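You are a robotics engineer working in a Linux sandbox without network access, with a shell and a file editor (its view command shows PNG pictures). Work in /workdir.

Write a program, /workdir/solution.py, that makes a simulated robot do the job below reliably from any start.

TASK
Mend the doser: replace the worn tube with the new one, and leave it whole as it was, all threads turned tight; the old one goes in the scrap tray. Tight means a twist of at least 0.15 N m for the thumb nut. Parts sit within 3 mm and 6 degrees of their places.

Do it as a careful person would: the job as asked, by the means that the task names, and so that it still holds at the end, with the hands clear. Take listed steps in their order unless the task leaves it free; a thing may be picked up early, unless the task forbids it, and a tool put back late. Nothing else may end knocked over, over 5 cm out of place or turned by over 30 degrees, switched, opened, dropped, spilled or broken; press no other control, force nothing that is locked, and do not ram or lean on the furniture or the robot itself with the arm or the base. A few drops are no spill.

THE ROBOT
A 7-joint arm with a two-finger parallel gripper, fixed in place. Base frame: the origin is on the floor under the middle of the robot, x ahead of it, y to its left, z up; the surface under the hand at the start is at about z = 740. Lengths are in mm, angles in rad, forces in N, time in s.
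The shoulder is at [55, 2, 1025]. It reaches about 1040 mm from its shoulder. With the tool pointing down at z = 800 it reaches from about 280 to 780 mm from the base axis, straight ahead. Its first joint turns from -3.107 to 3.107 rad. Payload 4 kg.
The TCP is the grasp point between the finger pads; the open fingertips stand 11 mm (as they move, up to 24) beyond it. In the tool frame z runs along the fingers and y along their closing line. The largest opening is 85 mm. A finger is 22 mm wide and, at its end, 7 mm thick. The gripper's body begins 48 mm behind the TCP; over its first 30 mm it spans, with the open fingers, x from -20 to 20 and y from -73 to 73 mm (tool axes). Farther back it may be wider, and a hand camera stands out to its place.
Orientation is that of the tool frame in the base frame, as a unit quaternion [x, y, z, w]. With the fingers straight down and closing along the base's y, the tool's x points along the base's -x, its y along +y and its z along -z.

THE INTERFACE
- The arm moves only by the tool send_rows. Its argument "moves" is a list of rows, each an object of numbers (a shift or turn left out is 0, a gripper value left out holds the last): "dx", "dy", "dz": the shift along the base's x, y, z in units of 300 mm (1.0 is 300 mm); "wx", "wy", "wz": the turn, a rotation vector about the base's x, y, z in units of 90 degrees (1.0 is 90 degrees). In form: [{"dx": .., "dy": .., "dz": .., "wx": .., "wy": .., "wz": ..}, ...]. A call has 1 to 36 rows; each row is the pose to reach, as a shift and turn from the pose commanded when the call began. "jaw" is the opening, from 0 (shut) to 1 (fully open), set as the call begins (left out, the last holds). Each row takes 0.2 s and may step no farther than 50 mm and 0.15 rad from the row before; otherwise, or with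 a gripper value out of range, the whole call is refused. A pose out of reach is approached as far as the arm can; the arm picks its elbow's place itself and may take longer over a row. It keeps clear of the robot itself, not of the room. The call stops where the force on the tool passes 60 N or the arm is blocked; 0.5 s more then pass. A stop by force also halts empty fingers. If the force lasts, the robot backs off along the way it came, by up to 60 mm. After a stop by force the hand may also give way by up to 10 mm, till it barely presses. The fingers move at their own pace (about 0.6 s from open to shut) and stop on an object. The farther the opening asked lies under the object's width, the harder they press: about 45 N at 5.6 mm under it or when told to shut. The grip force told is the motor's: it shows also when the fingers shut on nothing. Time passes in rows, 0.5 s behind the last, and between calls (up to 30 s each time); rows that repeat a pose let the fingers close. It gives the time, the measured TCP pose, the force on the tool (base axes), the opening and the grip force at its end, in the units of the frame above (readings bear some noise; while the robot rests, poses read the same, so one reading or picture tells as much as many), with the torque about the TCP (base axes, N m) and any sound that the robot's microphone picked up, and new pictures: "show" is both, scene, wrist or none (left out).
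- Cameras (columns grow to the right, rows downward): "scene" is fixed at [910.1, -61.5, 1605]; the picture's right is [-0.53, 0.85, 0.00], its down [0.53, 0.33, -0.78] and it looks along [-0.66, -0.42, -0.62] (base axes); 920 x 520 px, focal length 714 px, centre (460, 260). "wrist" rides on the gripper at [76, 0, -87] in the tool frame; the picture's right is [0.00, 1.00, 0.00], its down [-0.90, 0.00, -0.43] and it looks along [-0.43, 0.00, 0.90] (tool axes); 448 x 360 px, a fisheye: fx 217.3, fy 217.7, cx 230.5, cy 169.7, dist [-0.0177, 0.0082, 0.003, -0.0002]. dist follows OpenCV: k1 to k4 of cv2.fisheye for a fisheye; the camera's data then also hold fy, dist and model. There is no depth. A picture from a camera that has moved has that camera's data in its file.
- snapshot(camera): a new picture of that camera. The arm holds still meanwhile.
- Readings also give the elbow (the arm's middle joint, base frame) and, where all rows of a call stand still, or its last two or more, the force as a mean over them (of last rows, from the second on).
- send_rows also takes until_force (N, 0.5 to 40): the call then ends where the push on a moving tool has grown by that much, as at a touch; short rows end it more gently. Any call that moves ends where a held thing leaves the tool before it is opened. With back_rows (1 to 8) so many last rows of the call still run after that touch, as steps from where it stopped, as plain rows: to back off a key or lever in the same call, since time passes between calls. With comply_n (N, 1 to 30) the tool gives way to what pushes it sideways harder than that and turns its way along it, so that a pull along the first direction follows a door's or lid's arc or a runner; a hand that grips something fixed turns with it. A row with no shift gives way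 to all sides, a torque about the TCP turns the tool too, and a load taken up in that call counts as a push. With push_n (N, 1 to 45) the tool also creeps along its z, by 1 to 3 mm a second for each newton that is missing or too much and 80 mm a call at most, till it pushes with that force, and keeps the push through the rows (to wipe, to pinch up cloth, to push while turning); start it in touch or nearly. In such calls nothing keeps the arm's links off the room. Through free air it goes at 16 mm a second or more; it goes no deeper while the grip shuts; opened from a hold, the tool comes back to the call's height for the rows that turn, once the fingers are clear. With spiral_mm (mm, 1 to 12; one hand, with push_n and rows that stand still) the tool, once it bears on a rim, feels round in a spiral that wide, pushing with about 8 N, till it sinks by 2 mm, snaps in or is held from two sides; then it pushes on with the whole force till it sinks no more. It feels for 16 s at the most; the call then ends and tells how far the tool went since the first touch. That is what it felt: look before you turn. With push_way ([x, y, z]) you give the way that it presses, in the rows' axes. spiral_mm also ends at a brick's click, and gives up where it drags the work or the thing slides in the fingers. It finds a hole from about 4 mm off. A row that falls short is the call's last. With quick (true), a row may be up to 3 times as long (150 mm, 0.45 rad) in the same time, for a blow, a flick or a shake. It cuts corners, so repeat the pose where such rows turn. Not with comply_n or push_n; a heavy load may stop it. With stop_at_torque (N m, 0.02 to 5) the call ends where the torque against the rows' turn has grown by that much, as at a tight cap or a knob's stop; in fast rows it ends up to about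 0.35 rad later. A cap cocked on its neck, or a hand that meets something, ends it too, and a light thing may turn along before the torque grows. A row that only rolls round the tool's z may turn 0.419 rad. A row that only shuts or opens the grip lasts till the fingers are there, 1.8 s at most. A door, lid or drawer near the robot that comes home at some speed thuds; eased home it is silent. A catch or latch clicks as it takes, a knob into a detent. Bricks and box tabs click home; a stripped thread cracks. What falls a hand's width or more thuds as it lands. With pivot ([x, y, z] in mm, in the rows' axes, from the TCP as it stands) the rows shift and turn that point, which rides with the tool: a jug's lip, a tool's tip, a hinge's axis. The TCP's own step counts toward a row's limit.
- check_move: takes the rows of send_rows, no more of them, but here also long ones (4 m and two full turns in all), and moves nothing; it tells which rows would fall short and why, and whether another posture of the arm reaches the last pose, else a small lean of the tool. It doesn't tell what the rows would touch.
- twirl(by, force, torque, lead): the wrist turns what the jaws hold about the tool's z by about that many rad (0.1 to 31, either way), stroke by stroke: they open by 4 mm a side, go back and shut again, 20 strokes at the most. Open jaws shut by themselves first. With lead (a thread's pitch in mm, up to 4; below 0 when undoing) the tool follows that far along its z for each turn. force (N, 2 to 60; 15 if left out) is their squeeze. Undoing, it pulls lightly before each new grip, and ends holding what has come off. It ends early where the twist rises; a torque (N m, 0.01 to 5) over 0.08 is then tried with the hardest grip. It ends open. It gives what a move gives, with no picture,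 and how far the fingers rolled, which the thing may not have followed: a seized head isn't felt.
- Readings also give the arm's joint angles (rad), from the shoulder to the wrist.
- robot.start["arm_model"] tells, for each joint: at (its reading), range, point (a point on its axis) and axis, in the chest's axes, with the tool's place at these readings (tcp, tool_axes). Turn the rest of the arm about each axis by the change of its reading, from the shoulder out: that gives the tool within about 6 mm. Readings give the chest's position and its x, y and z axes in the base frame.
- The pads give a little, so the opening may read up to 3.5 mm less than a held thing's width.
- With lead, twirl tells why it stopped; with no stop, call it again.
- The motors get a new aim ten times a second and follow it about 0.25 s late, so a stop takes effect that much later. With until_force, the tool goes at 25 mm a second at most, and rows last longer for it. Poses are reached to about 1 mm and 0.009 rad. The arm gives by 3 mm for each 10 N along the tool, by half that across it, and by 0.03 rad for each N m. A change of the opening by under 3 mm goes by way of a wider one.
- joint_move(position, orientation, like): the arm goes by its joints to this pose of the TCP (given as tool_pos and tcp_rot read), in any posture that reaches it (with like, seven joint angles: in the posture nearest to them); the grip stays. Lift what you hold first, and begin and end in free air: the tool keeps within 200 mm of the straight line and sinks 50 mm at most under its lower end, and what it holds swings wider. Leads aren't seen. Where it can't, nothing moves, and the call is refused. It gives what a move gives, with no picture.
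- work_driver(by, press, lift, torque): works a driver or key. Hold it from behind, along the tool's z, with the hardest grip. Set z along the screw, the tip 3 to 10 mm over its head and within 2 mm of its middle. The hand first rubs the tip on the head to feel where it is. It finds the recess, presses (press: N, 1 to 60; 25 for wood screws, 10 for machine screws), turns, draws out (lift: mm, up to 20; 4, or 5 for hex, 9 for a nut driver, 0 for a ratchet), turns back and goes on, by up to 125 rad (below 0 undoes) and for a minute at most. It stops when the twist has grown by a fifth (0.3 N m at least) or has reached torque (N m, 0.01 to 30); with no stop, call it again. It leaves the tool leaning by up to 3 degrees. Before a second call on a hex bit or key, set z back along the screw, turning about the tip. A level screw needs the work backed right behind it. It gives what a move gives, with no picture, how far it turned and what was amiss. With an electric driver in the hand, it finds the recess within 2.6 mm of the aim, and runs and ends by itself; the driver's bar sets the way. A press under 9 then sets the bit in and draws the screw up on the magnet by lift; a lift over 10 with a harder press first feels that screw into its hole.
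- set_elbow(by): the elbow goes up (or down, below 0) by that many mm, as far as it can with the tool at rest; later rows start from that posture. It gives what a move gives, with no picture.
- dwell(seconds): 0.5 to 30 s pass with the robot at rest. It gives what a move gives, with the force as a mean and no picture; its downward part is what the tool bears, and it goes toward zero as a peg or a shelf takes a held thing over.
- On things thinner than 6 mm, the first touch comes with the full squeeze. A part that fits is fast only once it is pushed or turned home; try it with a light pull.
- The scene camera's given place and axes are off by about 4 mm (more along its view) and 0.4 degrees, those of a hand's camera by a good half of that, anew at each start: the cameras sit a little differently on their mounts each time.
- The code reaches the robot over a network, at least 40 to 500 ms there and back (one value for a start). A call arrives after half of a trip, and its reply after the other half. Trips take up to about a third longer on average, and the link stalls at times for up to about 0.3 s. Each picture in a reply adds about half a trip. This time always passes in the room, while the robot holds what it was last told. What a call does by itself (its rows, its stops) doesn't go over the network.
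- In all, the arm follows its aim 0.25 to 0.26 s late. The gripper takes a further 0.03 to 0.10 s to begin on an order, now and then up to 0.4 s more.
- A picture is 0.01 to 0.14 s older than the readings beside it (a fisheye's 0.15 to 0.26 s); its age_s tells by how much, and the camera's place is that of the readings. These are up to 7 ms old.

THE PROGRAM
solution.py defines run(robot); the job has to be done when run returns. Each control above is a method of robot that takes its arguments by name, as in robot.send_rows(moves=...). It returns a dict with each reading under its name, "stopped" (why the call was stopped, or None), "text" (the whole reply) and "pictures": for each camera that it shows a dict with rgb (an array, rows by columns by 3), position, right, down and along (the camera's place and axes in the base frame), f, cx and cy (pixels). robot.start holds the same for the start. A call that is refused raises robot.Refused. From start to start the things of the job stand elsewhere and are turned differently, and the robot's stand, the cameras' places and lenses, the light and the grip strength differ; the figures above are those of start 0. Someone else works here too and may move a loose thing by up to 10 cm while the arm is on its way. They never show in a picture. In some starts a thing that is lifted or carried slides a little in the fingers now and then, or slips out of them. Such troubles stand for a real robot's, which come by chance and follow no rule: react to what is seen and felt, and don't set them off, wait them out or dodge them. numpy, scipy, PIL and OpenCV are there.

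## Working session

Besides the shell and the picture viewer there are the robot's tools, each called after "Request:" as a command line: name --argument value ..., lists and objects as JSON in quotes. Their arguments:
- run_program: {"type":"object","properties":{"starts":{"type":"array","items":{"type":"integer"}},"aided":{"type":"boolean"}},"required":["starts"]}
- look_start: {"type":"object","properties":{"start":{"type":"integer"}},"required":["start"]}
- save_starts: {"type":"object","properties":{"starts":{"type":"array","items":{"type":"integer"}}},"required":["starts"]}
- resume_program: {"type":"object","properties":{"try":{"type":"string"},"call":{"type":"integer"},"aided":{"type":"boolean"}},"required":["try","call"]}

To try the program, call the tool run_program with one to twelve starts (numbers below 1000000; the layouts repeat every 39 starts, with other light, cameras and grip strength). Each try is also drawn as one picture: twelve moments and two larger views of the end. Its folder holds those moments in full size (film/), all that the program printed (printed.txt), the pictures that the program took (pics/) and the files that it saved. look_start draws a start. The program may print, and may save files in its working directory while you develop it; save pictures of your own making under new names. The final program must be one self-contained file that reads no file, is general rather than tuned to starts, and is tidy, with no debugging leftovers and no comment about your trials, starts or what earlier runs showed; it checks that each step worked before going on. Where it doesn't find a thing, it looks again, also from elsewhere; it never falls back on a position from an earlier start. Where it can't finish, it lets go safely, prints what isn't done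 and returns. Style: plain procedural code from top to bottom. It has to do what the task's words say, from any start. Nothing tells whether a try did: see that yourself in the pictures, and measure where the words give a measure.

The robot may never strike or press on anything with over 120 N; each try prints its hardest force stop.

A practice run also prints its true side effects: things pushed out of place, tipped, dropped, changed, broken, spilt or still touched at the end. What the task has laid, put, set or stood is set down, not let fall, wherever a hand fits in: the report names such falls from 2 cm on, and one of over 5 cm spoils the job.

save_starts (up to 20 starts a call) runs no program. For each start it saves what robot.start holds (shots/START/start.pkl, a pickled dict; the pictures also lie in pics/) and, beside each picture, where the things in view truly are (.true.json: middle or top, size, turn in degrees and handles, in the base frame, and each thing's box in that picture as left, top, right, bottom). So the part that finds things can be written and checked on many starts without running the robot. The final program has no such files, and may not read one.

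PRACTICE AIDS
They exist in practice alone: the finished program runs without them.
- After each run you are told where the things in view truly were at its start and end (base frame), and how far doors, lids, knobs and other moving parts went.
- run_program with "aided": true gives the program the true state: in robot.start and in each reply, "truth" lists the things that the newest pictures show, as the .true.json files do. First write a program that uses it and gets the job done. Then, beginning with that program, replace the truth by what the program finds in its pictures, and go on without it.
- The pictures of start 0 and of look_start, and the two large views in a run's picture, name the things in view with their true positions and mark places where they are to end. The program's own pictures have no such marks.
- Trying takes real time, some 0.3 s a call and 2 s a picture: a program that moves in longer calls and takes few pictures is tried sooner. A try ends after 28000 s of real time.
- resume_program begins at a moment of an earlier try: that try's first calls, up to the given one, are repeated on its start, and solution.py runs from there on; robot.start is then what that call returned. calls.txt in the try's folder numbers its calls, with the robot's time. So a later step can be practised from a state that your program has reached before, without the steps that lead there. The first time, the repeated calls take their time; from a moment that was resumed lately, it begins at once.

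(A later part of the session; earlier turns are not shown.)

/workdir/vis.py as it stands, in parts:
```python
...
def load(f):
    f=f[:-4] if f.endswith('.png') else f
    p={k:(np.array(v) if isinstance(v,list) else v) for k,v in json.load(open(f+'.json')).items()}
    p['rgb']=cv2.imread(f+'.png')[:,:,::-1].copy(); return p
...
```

Request:
run_program --starts '[122,47,9,89,53,17,20,61,23,71,72,37]' --aided true

```text
start 122: the program ran to its end; ended at 40 s after 27 calls; force stops 0; side effects: none; picture: runs/012_start122/film.png
truly, at the start (base frame, mm): doser middle [444.0, -33.0, 784.0], turned -72.0 degrees; new tube middle [579.0, -350.0, 753.0], turned 163.0 degrees; rotor middle [452.0, -30.0, 800.0], turned -72.0 degrees; pump cover middle [452.0, -30.0, 826.0], turned -72.0 degrees; roller middle [446.0, -10.0, 802.0], turned -72.0 degrees; roller middle [459.0, -50.0, 802.0], turned -72.0 degrees; thumb nut middle [434.0, 27.0, 827.0], turned -72.0 degrees; thumb nut middle [471.0, -87.0, 827.0], turned -72.0 degrees; worn tube middle [436.0, -35.0, 800.0], turned -72.0 degrees; scrap top [593.0, 186.0, 744.0], turned -99.0 degrees; pump barrel middle [310.0, -100.0, 791.0], turned -83.0 degrees; scrap tray middle [593.0, 186.0, 752.0], turned -99.0 degrees
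truly, at the end (base frame, mm): doser middle [444.0, -33.0, 784.0], turned -72.0 degrees; new tube middle [579.0, -350.0, 753.0], turned 163.0 degrees; rotor middle [452.0, -30.0, 800.0], turned -72.0 degrees; pump cover middle [452.0, -30.0, 826.0], turned -72.0 degrees; roller middle [446.0, -10.0, 802.0], turned -72.0 degrees; roller middle [459.0, -50.0, 802.0], turned -72.0 degrees; thumb nut middle [434.0, 27.0, 827.0], turned -72.0 degrees; thumb nut middle [471.0, -87.0, 827.0], turned -72.0 degrees; worn tube middle [436.0, -35.0, 800.0], turned -72.0 degrees; scrap top [593.0, 186.0, 744.0], turned -99.0 degrees; blue spares tray middle [628.0, -235.0, 744.0], turned -102.0 degrees; pump spring middle [350.0, -300.0, 758.0], turned -78.0 degrees; glass cloth middle [877.0, -357.0, 767.0], its own corners [[839.0, -400.0, 741.0], [848.0, -486.0, 746.0], [912.0, -385.0, 741.0], [822.0, -240.0, 751.0]], 17% lying open; pump barrel middle [310.0, -100.0, 791.0], turned -83.0 degrees; doser leaflet middle [900.0, 0.0, 873.0], turned -90.0 degrees

start 47: the program ran to its end; ended at 56 s after 27 calls; force stops 0; side effects: none; picture: runs/012_start47/film.png
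truly, at the start (base frame, mm): doser middle [317.0, -448.0, 784.0], turned -146.0 degrees; new tube middle [489.0, -591.0, 750.0], turned -51.0 degrees; rotor middle [322.0, -456.0, 800.0], turned -146.0 degrees; pump cover middle [322.0, -456.0, 826.0], turned -146.0 degrees; roller middle [339.0, -444.0, 802.0], turned -146.0 degrees; roller middle [304.0, -468.0, 802.0], turned -146.0 degrees; thumb nut middle [372.0, -423.0, 827.0], turned -146.0 degrees; thumb nut middle [272.0, -489.0, 827.0], turned -146.0 degrees; worn tube middle [312.0, -442.0, 800.0], turned -146.0 degrees; scrap top [542.0, -342.0, 744.0], turned -108.0 degrees; scrap tray middle [542.0, -342.0, 752.0], turned -108.0 degrees
truly, at the end (base frame, mm): doser middle [317.0, -448.0, 784.0], turned -146.0 degrees; new tube middle [488.0, -527.0, 750.0], turned -63.0 degrees; rotor middle [322.0, -456.0, 800.0], turned -146.0 degrees; pump cover middle [322.0, -456.0, 826.0], turned -146.0 degrees; roller middle [339.0, -444.0, 802.0], turned -146.0 degrees; roller middle [304.0, -468.0, 802.0], turned -146.0 degrees; thumb nut middle [372.0, -423.0, 827.0], turned -146.0 degrees; thumb nut middle [272.0, -489.0, 827.0], turned -146.0 degrees; worn tube middle [312.0, -442.0, 800.0], turned -146.0 degrees; scrap top [542.0, -342.0, 744.0], turned -108.0 degrees; doser leaflet middle [636.0, -707.0, 873.0], turned -135.0 degrees; blue spares tray middle [245.0, -677.0, 744.0], turned -138.0 degrees; scrap tray middle [542.0, -342.0, 752.0], turned -108.0 degrees; glass cloth middle [368.0, -943.0, 767.0], its own corners [[311.0, -947.0, 741.0], [256.0, -1014.0, 746.0], [372.0, -988.0, 741.0], [411.0, -822.0, 751.0]], 17% lying open; pump barrel middle [148.0, -361.0, 791.0], turned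 -128.0 degrees; pump spring middle [35.0, -530.0, 758.0], turned -123.0 degrees

start 9: the program ran to its end; ended at 37 s after 26 calls; force stops 0; side effects: none; picture: runs/012_start9/film.png
truly, at the start (base frame, mm): doser middle [447.0, -514.0, 784.0], turned -103.0 degrees; new tube middle [269.0, -673.0, 756.0], turned -179.0 degrees; rotor middle [456.0, -516.0, 800.0], turned -103.0 degrees; pump cover middle [456.0, -516.0, 826.0], turned -103.0 degrees; roller middle [460.0, -495.0, 802.0], turned -103.0 degrees; roller middle [451.0, -536.0, 802.0], turned -103.0 degrees; thumb nut middle [469.0, -457.0, 827.0], turned -103.0 degrees; thumb nut middle [442.0, -574.0, 827.0], turned -103.0 degrees; worn tube middle [439.0, -512.0, 800.0], turned -103.0 degrees; scrap top [630.0, -380.0, 744.0], turned -121.0 degrees; pump barrel middle [148.0, -361.0, 791.0], turned -128.0 degrees; pump spring middle [35.0, -530.0, 758.0], turned -123.0 degrees; blue spares tray middle [242.0, -652.0, 744.0], turned -127.0 degrees
truly, at the end (base frame, mm): doser middle [447.0, -514.0, 784.0], turned -103.0 degrees; new tube middle [269.0, -673.0, 756.0], turned -179.0 degrees; rotor middle [456.0, -516.0, 800.0], turned -103.0 degrees; pump cover middle [456.0, -516.0, 826.0], turned -103.0 degrees; roller middle [460.0, -495.0, 802.0], turned -103.0 degrees; roller middle [451.0, -536.0, 802.0], turned -103.0 degrees; thumb nut middle [469.0, -457.0, 827.0], turned -103.0 degrees; thumb nut middle [442.0, -574.0, 827.0], turned -103.0 degrees; worn tube middle [439.0, -512.0, 800.0], turned -103.0 degrees; scrap top [630.0, -380.0, 744.0], turned -121.0 degrees; blue spares tray middle [242.0, -652.0, 744.0], turned -127.0 degrees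; pump spring middle [35.0, -530.0, 758.0], turned -123.0 degrees; pump barrel middle [148.0, -361.0, 791.0], turned -128.0 degrees; glass cloth middle [368.0, -943.0, 767.0], its own corners [[311.0, -947.0, 741.0], [256.0, -1014.0, 746.0], [372.0, -988.0, 741.0], [411.0, -822.0, 751.0]], 17% lying open; doser leaflet middle [646.0, -709.0, 873.0], turned -135.0 degrees; scrap tray middle [630.0, -380.0, 752.0], turned -121.0 degrees

start 89: the program ran to its end; ended at 36 s after 27 calls; force stops 0; side effects: none; picture: runs/012_start89/film.png
truly, at the start (base frame, mm): doser middle [653.0, -74.0, 784.0], turned -28.0 degrees; new tube middle [649.0, -316.0, 754.0], turned 154.0 degrees; rotor middle [657.0, -66.0, 800.0], turned -28.0 degrees; pump cover middle [657.0, -66.0, 826.0], turned -28.0 degrees; roller middle [638.0, -56.0, 802.0], turned -28.0 degrees; roller middle [675.0, -76.0, 802.0], turned -28.0 degrees; thumb nut middle [604.0, -38.0, 827.0], turned -28.0 degrees; thumb nut middle [710.0, -95.0, 827.0], turned -28.0 degrees; worn tube middle [649.0, -81.0, 800.0], turned -28.0 degrees; scrap top [672.0, 172.0, 744.0], turned -85.0 degrees; pump barrel middle [310.0, -150.0, 791.0], turned -83.0 degrees; pump spring middle [350.0, -350.0, 758.0], turned -78.0 degrees; blue spares tray middle [661.0, -310.0, 744.0], turned -68.0 degrees; scrap tray middle [672.0, 172.0, 752.0], turned -85.0 degrees
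truly, at the end (base frame, mm): doser middle [653.0, -74.0, 784.0], turned -28.0 degrees; new tube middle [649.0, -316.0, 754.0], turned 154.0 degrees; rotor middle [657.0, -66.0, 800.0], turned -28.0 degrees; pump cover middle [657.0, -66.0, 826.0], turned -28.0 degrees; roller middle [638.0, -56.0, 802.0], turned -28.0 degrees; roller middle [675.0, -76.0, 802.0], turned -28.0 degrees; thumb nut middle [604.0, -38.0, 827.0], turned -28.0 degrees; thumb nut middle [710.0, -95.0, 827.0], turned -28.0 degrees; worn tube middle [649.0, -81.0, 800.0], turned -28.0 degrees; scrap top [672.0, 172.0, 744.0], turned -85.0 degrees; blue spares tray middle [661.0, -310.0, 744.0], turned -68.0 degrees; glass cloth middle [878.0, -406.0, 767.0], its own corners [[840.0, -450.0, 741.0], [848.0, -535.0, 746.0], [912.0, -434.0, 741.0], [822.0, -290.0, 751.0]], 17% lying open; pump spring middle [350.0, -350.0, 758.0], turned -78.0 degrees; doser leaflet middle [900.0, -50.0, 873.0], turned -90.0 degrees; pump barrel middle [310.0, -150.0, 791.0], turned -83.0 degrees

start 53: the program ran to its end; ended at 44 s after 27 calls; force stops 0; side effects: none; picture: runs/012_start53/film.png
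truly, at the start (base frame, mm): doser middle [670.0, -32.0, 784.0], turned -128.0 degrees; new tube middle [400.0, 115.0, 750.0], turned 6.0 degrees; rotor middle [677.0, -38.0, 800.0], turned -128.0 degrees; pump cover middle [677.0, -38.0, 826.0], turned -128.0 degrees; roller middle [690.0, -21.0, 802.0], turned -128.0 degrees; roller middle [664.0, -54.0, 802.0], turned -128.0 degrees; thumb nut middle [714.0, 9.0, 827.0], turned -128.0 degrees; thumb nut middle [640.0, -85.0, 827.0], turned -128.0 degrees; worn tube middle [664.0, -27.0, 800.0], turned -128.0 degrees; scrap top [651.0, 229.0, 744.0], turned -72.0 degrees; scrap tray middle [651.0, 229.0, 752.0], turned -72.0 degrees; pump barrel middle [310.0, -100.0, 791.0], turned -83.0 degrees; blue spares tray middle [616.0, -231.0, 744.0], turned -93.0 degrees; doser leaflet middle [911.0, 6.0, 873.0], turned -89.0 degrees
truly, at the end (base frame, mm): doser middle [670.0, -32.0, 784.0], turned -128.0 degrees; new tube middle [400.0, 115.0, 750.0], turned 6.0 degrees; rotor middle [677.0, -38.0, 800.0], turned -128.0 degrees; pump cover middle [677.0, -38.0, 826.0], turned -128.0 degrees; roller middle [690.0, -21.0, 802.0], turned -128.0 degrees; roller middle [664.0, -54.0, 802.0], turned -128.0 degrees; thumb nut middle [714.0, 9.0, 827.0], turned -128.0 degrees; thumb nut middle [640.0, -85.0, 827.0], turned -128.0 degrees; worn tube middle [664.0, -27.0, 800.0], turned -128.0 degrees; scrap top [651.0, 229.0, 744.0], turned -72.0 degrees; pump barrel middle [310.0, -100.0, 791.0], turned -83.0 degrees; scrap tray middle [651.0, 229.0, 752.0], turned -72.0 degrees; blue spares tray middle [616.0, -231.0, 744.0], turned -93.0 degrees; pump spring middle [350.0, -300.0, 758.0], turned -78.0 degrees

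start 17: the program ran to its end; ended at 34 s after 26 calls; force stops 0; side effects: none; picture: runs/012_start17/film.png
truly, at the start (base frame, mm): doser middle [183.0, -602.0, 784.0], turned 154.0 degrees; new tube middle [293.0, -827.0, 750.0], turned -148.0 degrees; rotor middle [179.0, -611.0, 800.0], turned 154.0 degrees; pump cover middle [179.0, -611.0, 826.0], turned 154.0 degrees; roller middle [197.0, -620.0, 802.0], turned 154.0 degrees; roller middle [160.0, -601.0, 802.0], turned 154.0 degrees; thumb nut middle [232.0, -637.0, 827.0], turned 154.0 degrees; thumb nut middle [125.0, -584.0, 827.0], turned 154.0 degrees; worn tube middle [186.0, -595.0, 800.0], turned 154.0 degrees; scrap top [419.0, -548.0, 744.0], turned -155.0 degrees; pump barrel middle [7.0, -573.0, 791.0], turned -128.0 degrees
truly, at the end (base frame, mm): doser middle [183.0, -602.0, 784.0], turned 154.0 degrees; new tube middle [293.0, -827.0, 750.0], turned -148.0 degrees; rotor middle [179.0, -611.0, 800.0], turned 154.0 degrees; pump cover middle [179.0, -611.0, 826.0], turned 154.0 degrees; roller middle [197.0, -620.0, 802.0], turned 154.0 degrees; roller middle [160.0, -601.0, 802.0], turned 154.0 degrees; thumb nut middle [232.0, -637.0, 827.0], turned 154.0 degrees; thumb nut middle [125.0, -584.0, 827.0], turned 154.0 degrees; worn tube middle [186.0, -595.0, 800.0], turned 154.0 degrees; scrap top [419.0, -548.0, 744.0], turned -155.0 degrees; blue spares tray middle [115.0, -902.0, 744.0], turned -120.0 degrees; doser leaflet middle [505.0, -919.0, 873.0], turned -134.0 degrees; scrap tray middle [419.0, -548.0, 752.0], turned -155.0 degrees; pump barrel middle [7.0, -573.0, 791.0], turned -128.0 degrees; glass cloth middle [227.0, -1155.0,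 767.0], its own corners [[169.0, -1159.0, 741.0], [114.0, -1226.0, 746.0], [231.0, -1200.0, 741.0], [270.0, -1034.0, 751.0]], 17% lying open

start 20: the program ran to its end; ended at 41 s after 26 calls; force stops 0; side effects: none; picture: runs/012_start20/film.png
truly, at the start (base frame, mm): doser middle [29.0, -700.0, 784.0], turned -169.0 degrees; new tube middle [-195.0, -573.0, 754.0], turned -29.0 degrees; rotor middle [30.0, -709.0, 800.0], turned -169.0 degrees; pump cover middle [30.0, -709.0, 826.0], turned -169.0 degrees; roller middle [51.0, -705.0, 802.0], turned -169.0 degrees; roller middle [10.0, -713.0, 802.0], turned -169.0 degrees; thumb nut middle [89.0, -698.0, 827.0], turned -169.0 degrees; thumb nut middle [-29.0, -720.0, 827.0], turned -169.0 degrees; worn tube middle [27.0, -692.0, 800.0], turned -169.0 degrees; scrap top [275.0, -586.0, 744.0], turned 176.0 degrees; scrap tray middle [275.0, -586.0, 752.0], turned 176.0 degrees; pump barrel middle [-50.0, -310.0, 791.0], turned -173.0 degrees
truly, at the end (base frame, mm): doser middle [29.0, -700.0, 784.0], turned -169.0 degrees; new tube middle [-195.0, -573.0, 754.0], turned -29.0 degrees; rotor middle [30.0, -709.0, 800.0], turned -169.0 degrees; pump cover middle [30.0, -709.0, 826.0], turned -169.0 degrees; roller middle [51.0, -705.0, 802.0], turned -169.0 degrees; roller middle [10.0, -713.0, 802.0], turned -169.0 degrees; thumb nut middle [89.0, -698.0, 827.0], turned -169.0 degrees; worn tube middle [27.0, -692.0, 800.0], turned -169.0 degrees; scrap top [275.0, -586.0, 744.0], turned 176.0 degrees; blue spares tray middle [-193.0, -582.0, 744.0], turned -166.0 degrees; glass cloth middle [-307.0, -877.0, 767.0], its own corners [[-350.0, -839.0, 741.0], [-436.0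, -848.0, 746.0], [-335.0, -912.0, 741.0], [-190.0, -822.0, 751.0]], 17% lying open; pump barrel middle [-50.0, -310.0, 791.0], turned -173.0 degrees; doser leaflet middle [50.0, -900.0, 873.0], turned -180.0 degrees

start 61: the program ran to its end; ended at 36 s after 26 calls; force stops 0; side effects: none; picture: runs/012_start61/film.png
truly, at the start (base frame, mm): doser middle [488.0, 491.0, 784.0], turned 114.0 degrees; new tube middle [343.0, 645.0, 754.0], turned -79.0 degrees; rotor middle [479.0, 487.0, 800.0], turned 114.0 degrees; pump cover middle [479.0, 487.0, 826.0], turned 114.0 degrees; roller middle [488.0, 468.0, 802.0], turned 114.0 degrees; roller middle [471.0, 507.0, 802.0], turned 114.0 degrees; thumb nut middle [504.0, 433.0, 827.0], turned 114.0 degrees; thumb nut middle [455.0, 542.0, 827.0], turned 114.0 degrees; worn tube middle [495.0, 494.0, 800.0], turned 114.0 degrees; scrap top [650.0, 314.0, 744.0], turned 136.0 degrees; doser leaflet middle [283.0, 283.0, 873.0], turned 135.0 degrees
truly, at the end (base frame, mm): doser middle [488.0, 491.0, 784.0], turned 114.0 degrees; new tube middle [343.0, 645.0, 754.0], turned -79.0 degrees; rotor middle [479.0, 487.0, 800.0], turned 114.0 degrees; pump cover middle [479.0, 487.0, 826.0], turned 114.0 degrees; roller middle [488.0, 468.0, 802.0], turned 114.0 degrees; roller middle [471.0, 507.0, 802.0], turned 114.0 degrees; thumb nut middle [504.0, 433.0, 827.0], turned 114.0 degrees; thumb nut middle [455.0, 542.0, 827.0], turned 114.0 degrees; worn tube middle [495.0, 494.0, 800.0], turned 114.0 degrees; scrap top [650.0, 314.0, 744.0], turned 136.0 degrees; blue spares tray middle [355.0, 656.0, 744.0], turned 108.0 degrees; glass cloth middle [46.0, 551.0, 767.0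], its own corners [[43.0, 609.0, 741.0], [-24.0, 663.0, 746.0], [2.0, 547.0, 741.0], [168.0, 508.0, 751.0]], 17% lying open; doser leaflet middle [283.0, 283.0, 873.0], turned 135.0 degrees; pump barrel middle [629.0, 771.0, 791.0], turned 142.0 degrees

start 23: the program ran to its end; ended at 48 s after 27 calls; force stops 0; side effects: none; picture: runs/012_start23/film.png
truly, at the start (base frame, mm): doser middle [319.0, 539.0, 784.0], turned -10.0 degrees; new tube middle [514.0, 766.0, 754.0], turned 27.0 degrees; rotor middle [321.0, 548.0, 800.0], turned -10.0 degrees; pump cover middle [321.0, 548.0, 826.0], turned -10.0 degrees; roller middle [300.0, 552.0, 802.0], turned -10.0 degrees; roller middle [341.0, 544.0, 802.0], turned -10.0 degrees; thumb nut middle [262.0, 559.0, 827.0], turned -10.0 degrees; thumb nut middle [380.0, 537.0, 827.0], turned -10.0 degrees; worn tube middle [318.0, 531.0, 800.0], turned -10.0 degrees; scrap top [94.0, 676.0, 744.0], turned 30.0 degrees; pump barrel middle [400.0, 410.0, 791.0], turned 7.0 degrees; pump spring middle [600.0, 450.0, 758.0], turned 12.0 degrees
truly, at the end (base frame, mm): doser middle [319.0, 539.0, 784.0], turned -10.0 degrees; new tube middle [514.0, 766.0, 754.0], turned 27.0 degrees; rotor middle [321.0, 548.0, 800.0], turned -10.0 degrees; pump cover middle [321.0, 548.0, 826.0], turned -10.0 degrees; roller middle [300.0, 552.0, 802.0], turned -10.0 degrees; roller middle [341.0, 544.0, 802.0], turned -10.0 degrees; thumb nut middle [262.0, 559.0, 827.0], turned -10.0 degrees; thumb nut middle [380.0, 537.0, 827.0], turned -10.0 degrees; worn tube middle [318.0, 531.0, 800.0], turned -10.0 degrees; scrap top [94.0, 676.0, 744.0], turned 30.0 degrees; blue spares tray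 middle [532.0, 765.0, 744.0], turned -9.0 degrees; glass cloth middle [657.0, 977.0, 767.0], its own corners [[700.0, 939.0, 741.0], [786.0, 947.0, 746.0], [685.0, 1011.0, 741.0], [540.0, 922.0, 751.0]], 17% lying open; pump spring middle [600.0, 450.0, 758.0], turned 12.0 degrees; pump barrel middle [400.0, 410.0, 791.0], turned 7.0 degrees; doser leaflet middle [279.0, 999.0, 873.0], turned -2.0 degrees; scrap tray middle [94.0, 676.0, 752.0], turned 30.0 degrees

start 71: the program ran to its end; ended at 40 s after 27 calls; force stops 0; side effects: none; picture: runs/012_start71/film.png
truly, at the start (base frame, mm): doser middle [468.0, 469.0, 784.0], turned -175.0 degrees; new tube middle [490.0, 731.0, 750.0], turned 33.0 degrees; rotor middle [469.0, 460.0, 800.0], turned -175.0 degrees; pump cover middle [469.0, 460.0, 826.0], turned -175.0 degrees; roller middle [490.0, 462.0, 802.0], turned -175.0 degrees; roller middle [448.0, 458.0, 802.0], turned -175.0 degrees; thumb nut middle [528.0, 466.0, 827.0], turned -175.0 degrees; thumb nut middle [409.0, 455.0, 827.0], turned -175.0 degrees; worn tube middle [467.0, 477.0, 800.0], turned -175.0 degrees; scrap top [648.0, 319.0, 744.0], turned 123.0 degrees; doser leaflet middle [283.0, 283.0, 873.0], turned 135.0 degrees; teal t-shirt middle [778.0, 96.0, 784.0], its own corners (two of the hem, then the upper outer ends) [[839.0, 168.0, 743.0], [784.0, 76.0, 742.0], [744.0, 244.0, 752.0], [869.0, 103.0, 741.0]], the middle of its top edge [678.0, 41.0, 745.0], 12% lying open
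truly, at the end (base frame, mm): doser middle [468.0, 469.0, 784.0], turned -175.0 degrees; new tube middle [490.0, 731.0, 750.0], turned 33.0 degrees; pump cover middle [469.0, 460.0, 826.0], turned -175.0 degrees; thumb nut middle [528.0, 466.0, 827.0], turned -175.0 degrees; thumb nut middle [409.0, 455.0, 827.0], turned -175.0 degrees; worn tube middle [467.0, 477.0, 800.0], turned -175.0 degrees; scrap top [648.0, 319.0, 744.0], turned 123.0 degrees; pump barrel middle [629.0, 771.0, 791.0], turned 142.0 degrees; pump spring middle [459.0, 884.0, 758.0], turned 147.0 degrees; blue spares tray middle [320.0, 657.0, 744.0], turned 145.0 degrees; scrap tray middle [648.0, 319.0, 752.0], turned 123.0 degrees

start 72: the program ran to its end; ended at 44 s after 27 calls; force stops 0; side effects: none; picture: runs/012_start72/film.png
truly, at the start (base frame, mm): doser middle [447.0, -572.0, 784.0], turned -170.0 degrees; new tube middle [241.0, -685.0, 754.0], turned -159.0 degrees; rotor middle [448.0, -581.0, 800.0], turned -170.0 degrees; pump cover middle [448.0, -581.0, 826.0], turned -170.0 degrees; roller middle [469.0, -577.0, 802.0], turned -170.0 degrees; roller middle [428.0, -584.0, 802.0], turned -170.0 degrees; thumb nut middle [507.0, -570.0, 827.0], turned -170.0 degrees; thumb nut middle [389.0, -591.0, 827.0], turned -170.0 degrees; worn tube middle [445.0, -564.0, 800.0], turned -170.0 degrees; scrap top [538.0, -350.0, 744.0], turned -146.0 degrees; scrap tray middle [538.0, -350.0, 752.0], turned -146.0 degrees
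truly, at the end (base frame, mm): doser middle [447.0, -572.0, 784.0], turned -170.0 degrees; new tube middle [241.0, -685.0, 754.0], turned -159.0 degrees; rotor middle [448.0, -581.0, 800.0], turned -170.0 degrees; pump cover middle [448.0, -581.0, 826.0], turned -170.0 degrees; roller middle [469.0, -577.0, 802.0], turned -170.0 degrees; roller middle [428.0, -584.0, 802.0], turned -170.0 degrees; thumb nut middle [507.0, -570.0, 827.0], turned -170.0 degrees; thumb nut middle [389.0, -591.0, 827.0], turned -170.0 degrees; worn tube middle [445.0, -564.0, 800.0], turned -170.0 degrees; scrap top [538.0, -350.0, 744.0], turned -146.0 degrees; blue spares tray middle [241.0, -684.0, 744.0], turned -159.0 degrees; pump spring middle [35.0, -530.0, 758.0], turned -123.0 degrees; pump barrel middle [148.0, -361.0, 791.0], turned -128.0 degrees; glass cloth middle [368.0, -943.0, 767.0], its own corners [[311.0, -947.0, 741.0], [256.0, -1014.0, 746.0], [372.0, -988.0, 741.0], [411.0, -822.0, 751.0]], 17% lying open; doser leaflet middle [646.0, -705.0, 873.0], turned -137.0 degrees; scrap tray middle [538.0, -350.0, 752.0], turned -146.0 degrees

start 37: the program ran to its end; ended at 37 s after 26 calls; force stops 0; side effects: none; picture: runs/012_start37/film.png
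truly, at the start (base frame, mm): doser middle [94.0, -590.0, 784.0], turned 164.0 degrees; new tube middle [13.0, -821.0, 750.0], turned 90.0 degrees; rotor middle [91.0, -599.0, 800.0], turned 164.0 degrees; pump cover middle [91.0, -599.0, 826.0], turned 164.0 degrees; roller middle [112.0, -605.0, 802.0], turned 164.0 degrees; roller middle [71.0, -593.0, 802.0], turned 164.0 degrees; thumb nut middle [149.0, -615.0, 827.0], turned 164.0 degrees; thumb nut middle [34.0, -582.0, 827.0], turned 164.0 degrees; worn tube middle [96.0, -582.0, 800.0], turned 164.0 degrees; scrap top [299.0, -771.0, 744.0], turned 177.0 degrees; pump barrel middle [-50.0, -460.0, 791.0], turned -173.0 degrees; pump spring middle [-250.0, -500.0, 758.0], turned -168.0 degrees
truly, at the end (base frame, mm): doser middle [94.0, -590.0, 784.0], turned 164.0 degrees; new tube middle [13.0, -821.0, 750.0], turned 90.0 degrees; rotor middle [91.0, -599.0, 800.0], turned 164.0 degrees; pump cover middle [91.0, -599.0, 826.0], turned 164.0 degrees; roller middle [112.0, -605.0, 802.0], turned 164.0 degrees; roller middle [71.0, -593.0, 802.0], turned 164.0 degrees; thumb nut middle [149.0, -615.0, 827.0], turned 164.0 degrees; thumb nut middle [34.0, -582.0, 827.0], turned 164.0 degrees; worn tube middle [96.0, -582.0, 800.0], turned 164.0 degrees; scrap top [299.0, -771.0, 744.0], turned 177.0 degrees; doser leaflet middle [84.0, -1053.0, 873.0], turned 179.0 degrees; scrap tray middle [299.0, -771.0, 752.0], turned 177.0 degrees; blue spares tray middle [-209.0, -724.0, 744.0], turned 167.0 degrees; pump barrel middle [-50.0, -460.0, 791.0], turned -173.0 degrees; glass cloth middle [-307.0, -1027.0, 767.0], its own corners [[-350.0, -989.0, 741.0], [-436.0, -998.0, 746.0], [-335.0, -1062.0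, 741.0], [-190.0, -972.0, 751.0]], 17% lying open
```

```bash
cd /workdir; for d in runs/009*; do echo $d $(head -1 $d/log.txt) $(tail -1 $d/log.txt); grep -E "^(jm|ref)" $d/log.txt; grep -E "ez [0-9]+ [a-z]" $d/log.txt; grep tube $d/log.txt | tail -1; done | tr -s ' '; cat runs/009_start20/log.txt | tr -s ' '
```

```text
runs/009*head: cannot open 'runs/009*/log.txt' for reading: No such file or directory
tail: cannot open 'runs/009*/log.txt' for reading: No such file or directory
grep: runs/009*/log.txt: No such file or directory
grep: runs/009*/log.txt: No such file or directory
grep: runs/009*/log.txt: No such file or directory
cat: runs/009_start20/log.txt: No such file or directory
```

```bash
cd /workdir
for d in runs/012*; do echo $d $(head -1 $d/log.txt|cut -c8-12) $(tail -1 $d/log.txt|cut -c8-); grep -E "^(jm|ref)" $d/log.txt; grep -E "ez [0-9]+ [a-z]" $d/log.txt; grep tube $d/log.txt | tail -1; done | tr -s ' '; cat runs/012_start20/log.txt | tr -s ' '
```

```text
runs/012_start122 630.0 668.9181767 39.7
jm 7.6 [-0.035, 0.206, 0.023, 1.449, -0.002, 1.485, 1.754] [ 0.2 -0.4 0.3]
tube [-0.9 0.2 0.2] [-1 -4 0] q3 0.05 q7 0.27 ez 1274 
runs/012_start17 654.0 686.52649 33.6
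tube [-0.1 -0.6 0.4] [-3 1 -1] q3 -0.12 q7 -1.30 ez 1142 
runs/012_start20 607.9 644.793637 40.5
tube [-0.8 0.2 0.6] [0 0 1] q3 -0.49 q7 1.28 ez 1214 
runs/012_start23 626.5 672.3077161 47.1
jm 5.1 [0.374, 0.216, 0.005, 1.438, -0.002, 1.487, 1.754] [-0.2 -0.1 -0.1]
tube [-0.1 -0.6 0.5] [ 4 1 -1] q3 0.10 q7 -0.50 ez 1134 
runs/012_start37 659.3 693.4435947 36.2
tube [0.1 0.7 0.3] [1 2 3] q3 -0.18 q7 -0.03 ez 1139 
runs/012_start47 608.0 654.4243927 54.4
jm 8.5 [-0.164, 0.206, -0.009, 1.452, 0.0, 1.48, -1.751] [ 0.6 0. -0.6]
tube [-0.1 1.3 -1.1] [-2 -3 -1] q3 0.16 q7 0.14 ez 1156 
runs/012_start53 627.5 668.197549 43.2
jm 4.9 [0.183, 0.37, 0.024, 1.225, -0.005, 1.548, 1.759] [-0.4 -0.4 0.3]
tube [-0.8 -1.7 -0.7] [ 2 0 -1] q3 0.32 q7 0.19 ez 1394 
runs/012_start61 660.7 694.4056032 35.8
tube [ 0.2 -1.3 0.3] [-2 1 -3] q3 0.18 q7 0.63 ez 1207 
runs/012_start71 609.2 646.2376285 39.5
jm 6.0 [0.038, 0.209, -0.033, 1.449, 0.003, 1.484, 1.747] [ 0.3 -0.1 -0.5]
tube [-0.5 1.7 1.2] [-1 -2 -4] q3 0.02 q7 -0.42 ez 1137 
runs/012_start72 608.1 648.8569252 43.9
jm 7.6 [-0.059, 0.206, 0.063, 1.452, -0.01, 1.484, 1.77] [-0.2 0. -0.5]
tube [-0.3 -0.1 -0.4] [-1 -4 0] q3 1.02 q7 -1.07 ez 1166 
runs/012_start89 657.8 691.6666396 36.0
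jm 4.5 [-0.161, 0.339, 0.218, 1.276, -0.072, 1.534, -1.681] [0. 0.2 0. ]
tube [-2.2 0.7 -1. ] [ 4 -1 -2] q3 -0.04 q7 -0.03 ez 1227 
runs/012_start9 629.7 666.51483 37.0
tube [-0.7 -0.2 -0.5] [ 2 0 -1] q3 -0.61 q7 1.03 ez 1200 
1797956607.9154243
survey [-0.4 0.1 0.1] [-2 0 3] q3 0.20 q7 -1.67 ez 1368 
survey [-0.5 0.1 0.6] [0 3 0] q3 -0.17 q7 -0.06 ez 1363 
survey [-1.1 0.6 0.1] [-2 4 -5] q3 -0.57 q7 1.53 ez 1351 
doser [ 3.4 -1.7 -1.6] [2 0 5] q3 -0.46 q7 1.66 ez 1171 
doser [-0.2 0.9 -0.1] [-1 0 0] q3 -0.30 q7 -0.06 ez 1183 
doser [-0.1 -0.1 -0.6] [-4 0 3] q3 -0.07 q7 -1.76 ez 1190 
zero [-0.1 -0.1 -0.7] [-4 0 3] q3 -0.07 q7 -1.76 ez 1191 
dn [-0.3 -1. -0.2] [-5 -3 3] q3 -0.07 q7 -1.76 ez 1182 
uf [-0.3 0.2 0.7] [3 0 3] q3 -0.07 q7 -1.76 ez 1175 
doser [-1.6 0.4 -0.1] [2 0 0] q3 -0.23 q7 -0.84 ez 1219 
tube [0.6 1.2 0.4] [-4 1 1] q3 -0.52 q7 1.30 ez 1236 
tube [0.6 0.5 1.2] [-4 1 -1] q3 -0.51 q7 1.29 ez 1229 
tube [-0.8 0.2 0.6] [0 0 1] q3 -0.49 q7 1.28 ez 1214 
1797956644.793637 40.5
```

```bash
cd /workdir; cat >> vis.py <<'E'
import pickle,glob
def data(pat='runs/012_*'):
    return {int(d.split('start')[-1]):pickle.load(open(d+'/shots.pkl','rb')) for d in sorted(glob.glob(pat))}
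def grid(ims,cols,out='v/a.png',sc=1):
    ims=[cv2.resize(i,None,fx=sc,fy=sc,interpolation=cv2.INTER_CUBIC if sc>1 else cv2.INTER_AREA) for i in ims]
    h=max(i.shape[0] for i in ims);w=max(i.shape[1] for i in ims)
    ims=[cv2.copyMakeBorder(i,0,h-i.shape[0],0,w-i.shape[1],0) for i in ims]
    while len(ims)%cols: ims.append(ims[0]*0)
    cv2.imwrite(out,np.vstack([np.hstack(ims[r:r+cols]) for r in range(0,len(ims),cols)])[:,:,::-1])
def lab(im,t):
    im=np.ascontiguousarray(im); cv2.putText(im,str(t),(5,15),0,0.5,(255,255,0),1); return im
E
python3 - <<'E'
from vis import *
D=data()
ims=[]
for s in (122,47,17,61):
    sh=D[s]['shots']
    ims+=[lab(sh[k]['pic']['rgb'].copy(),s) for k in (0,1,5,10)]
grid(ims,4)
E
```

```text
(no output)
```

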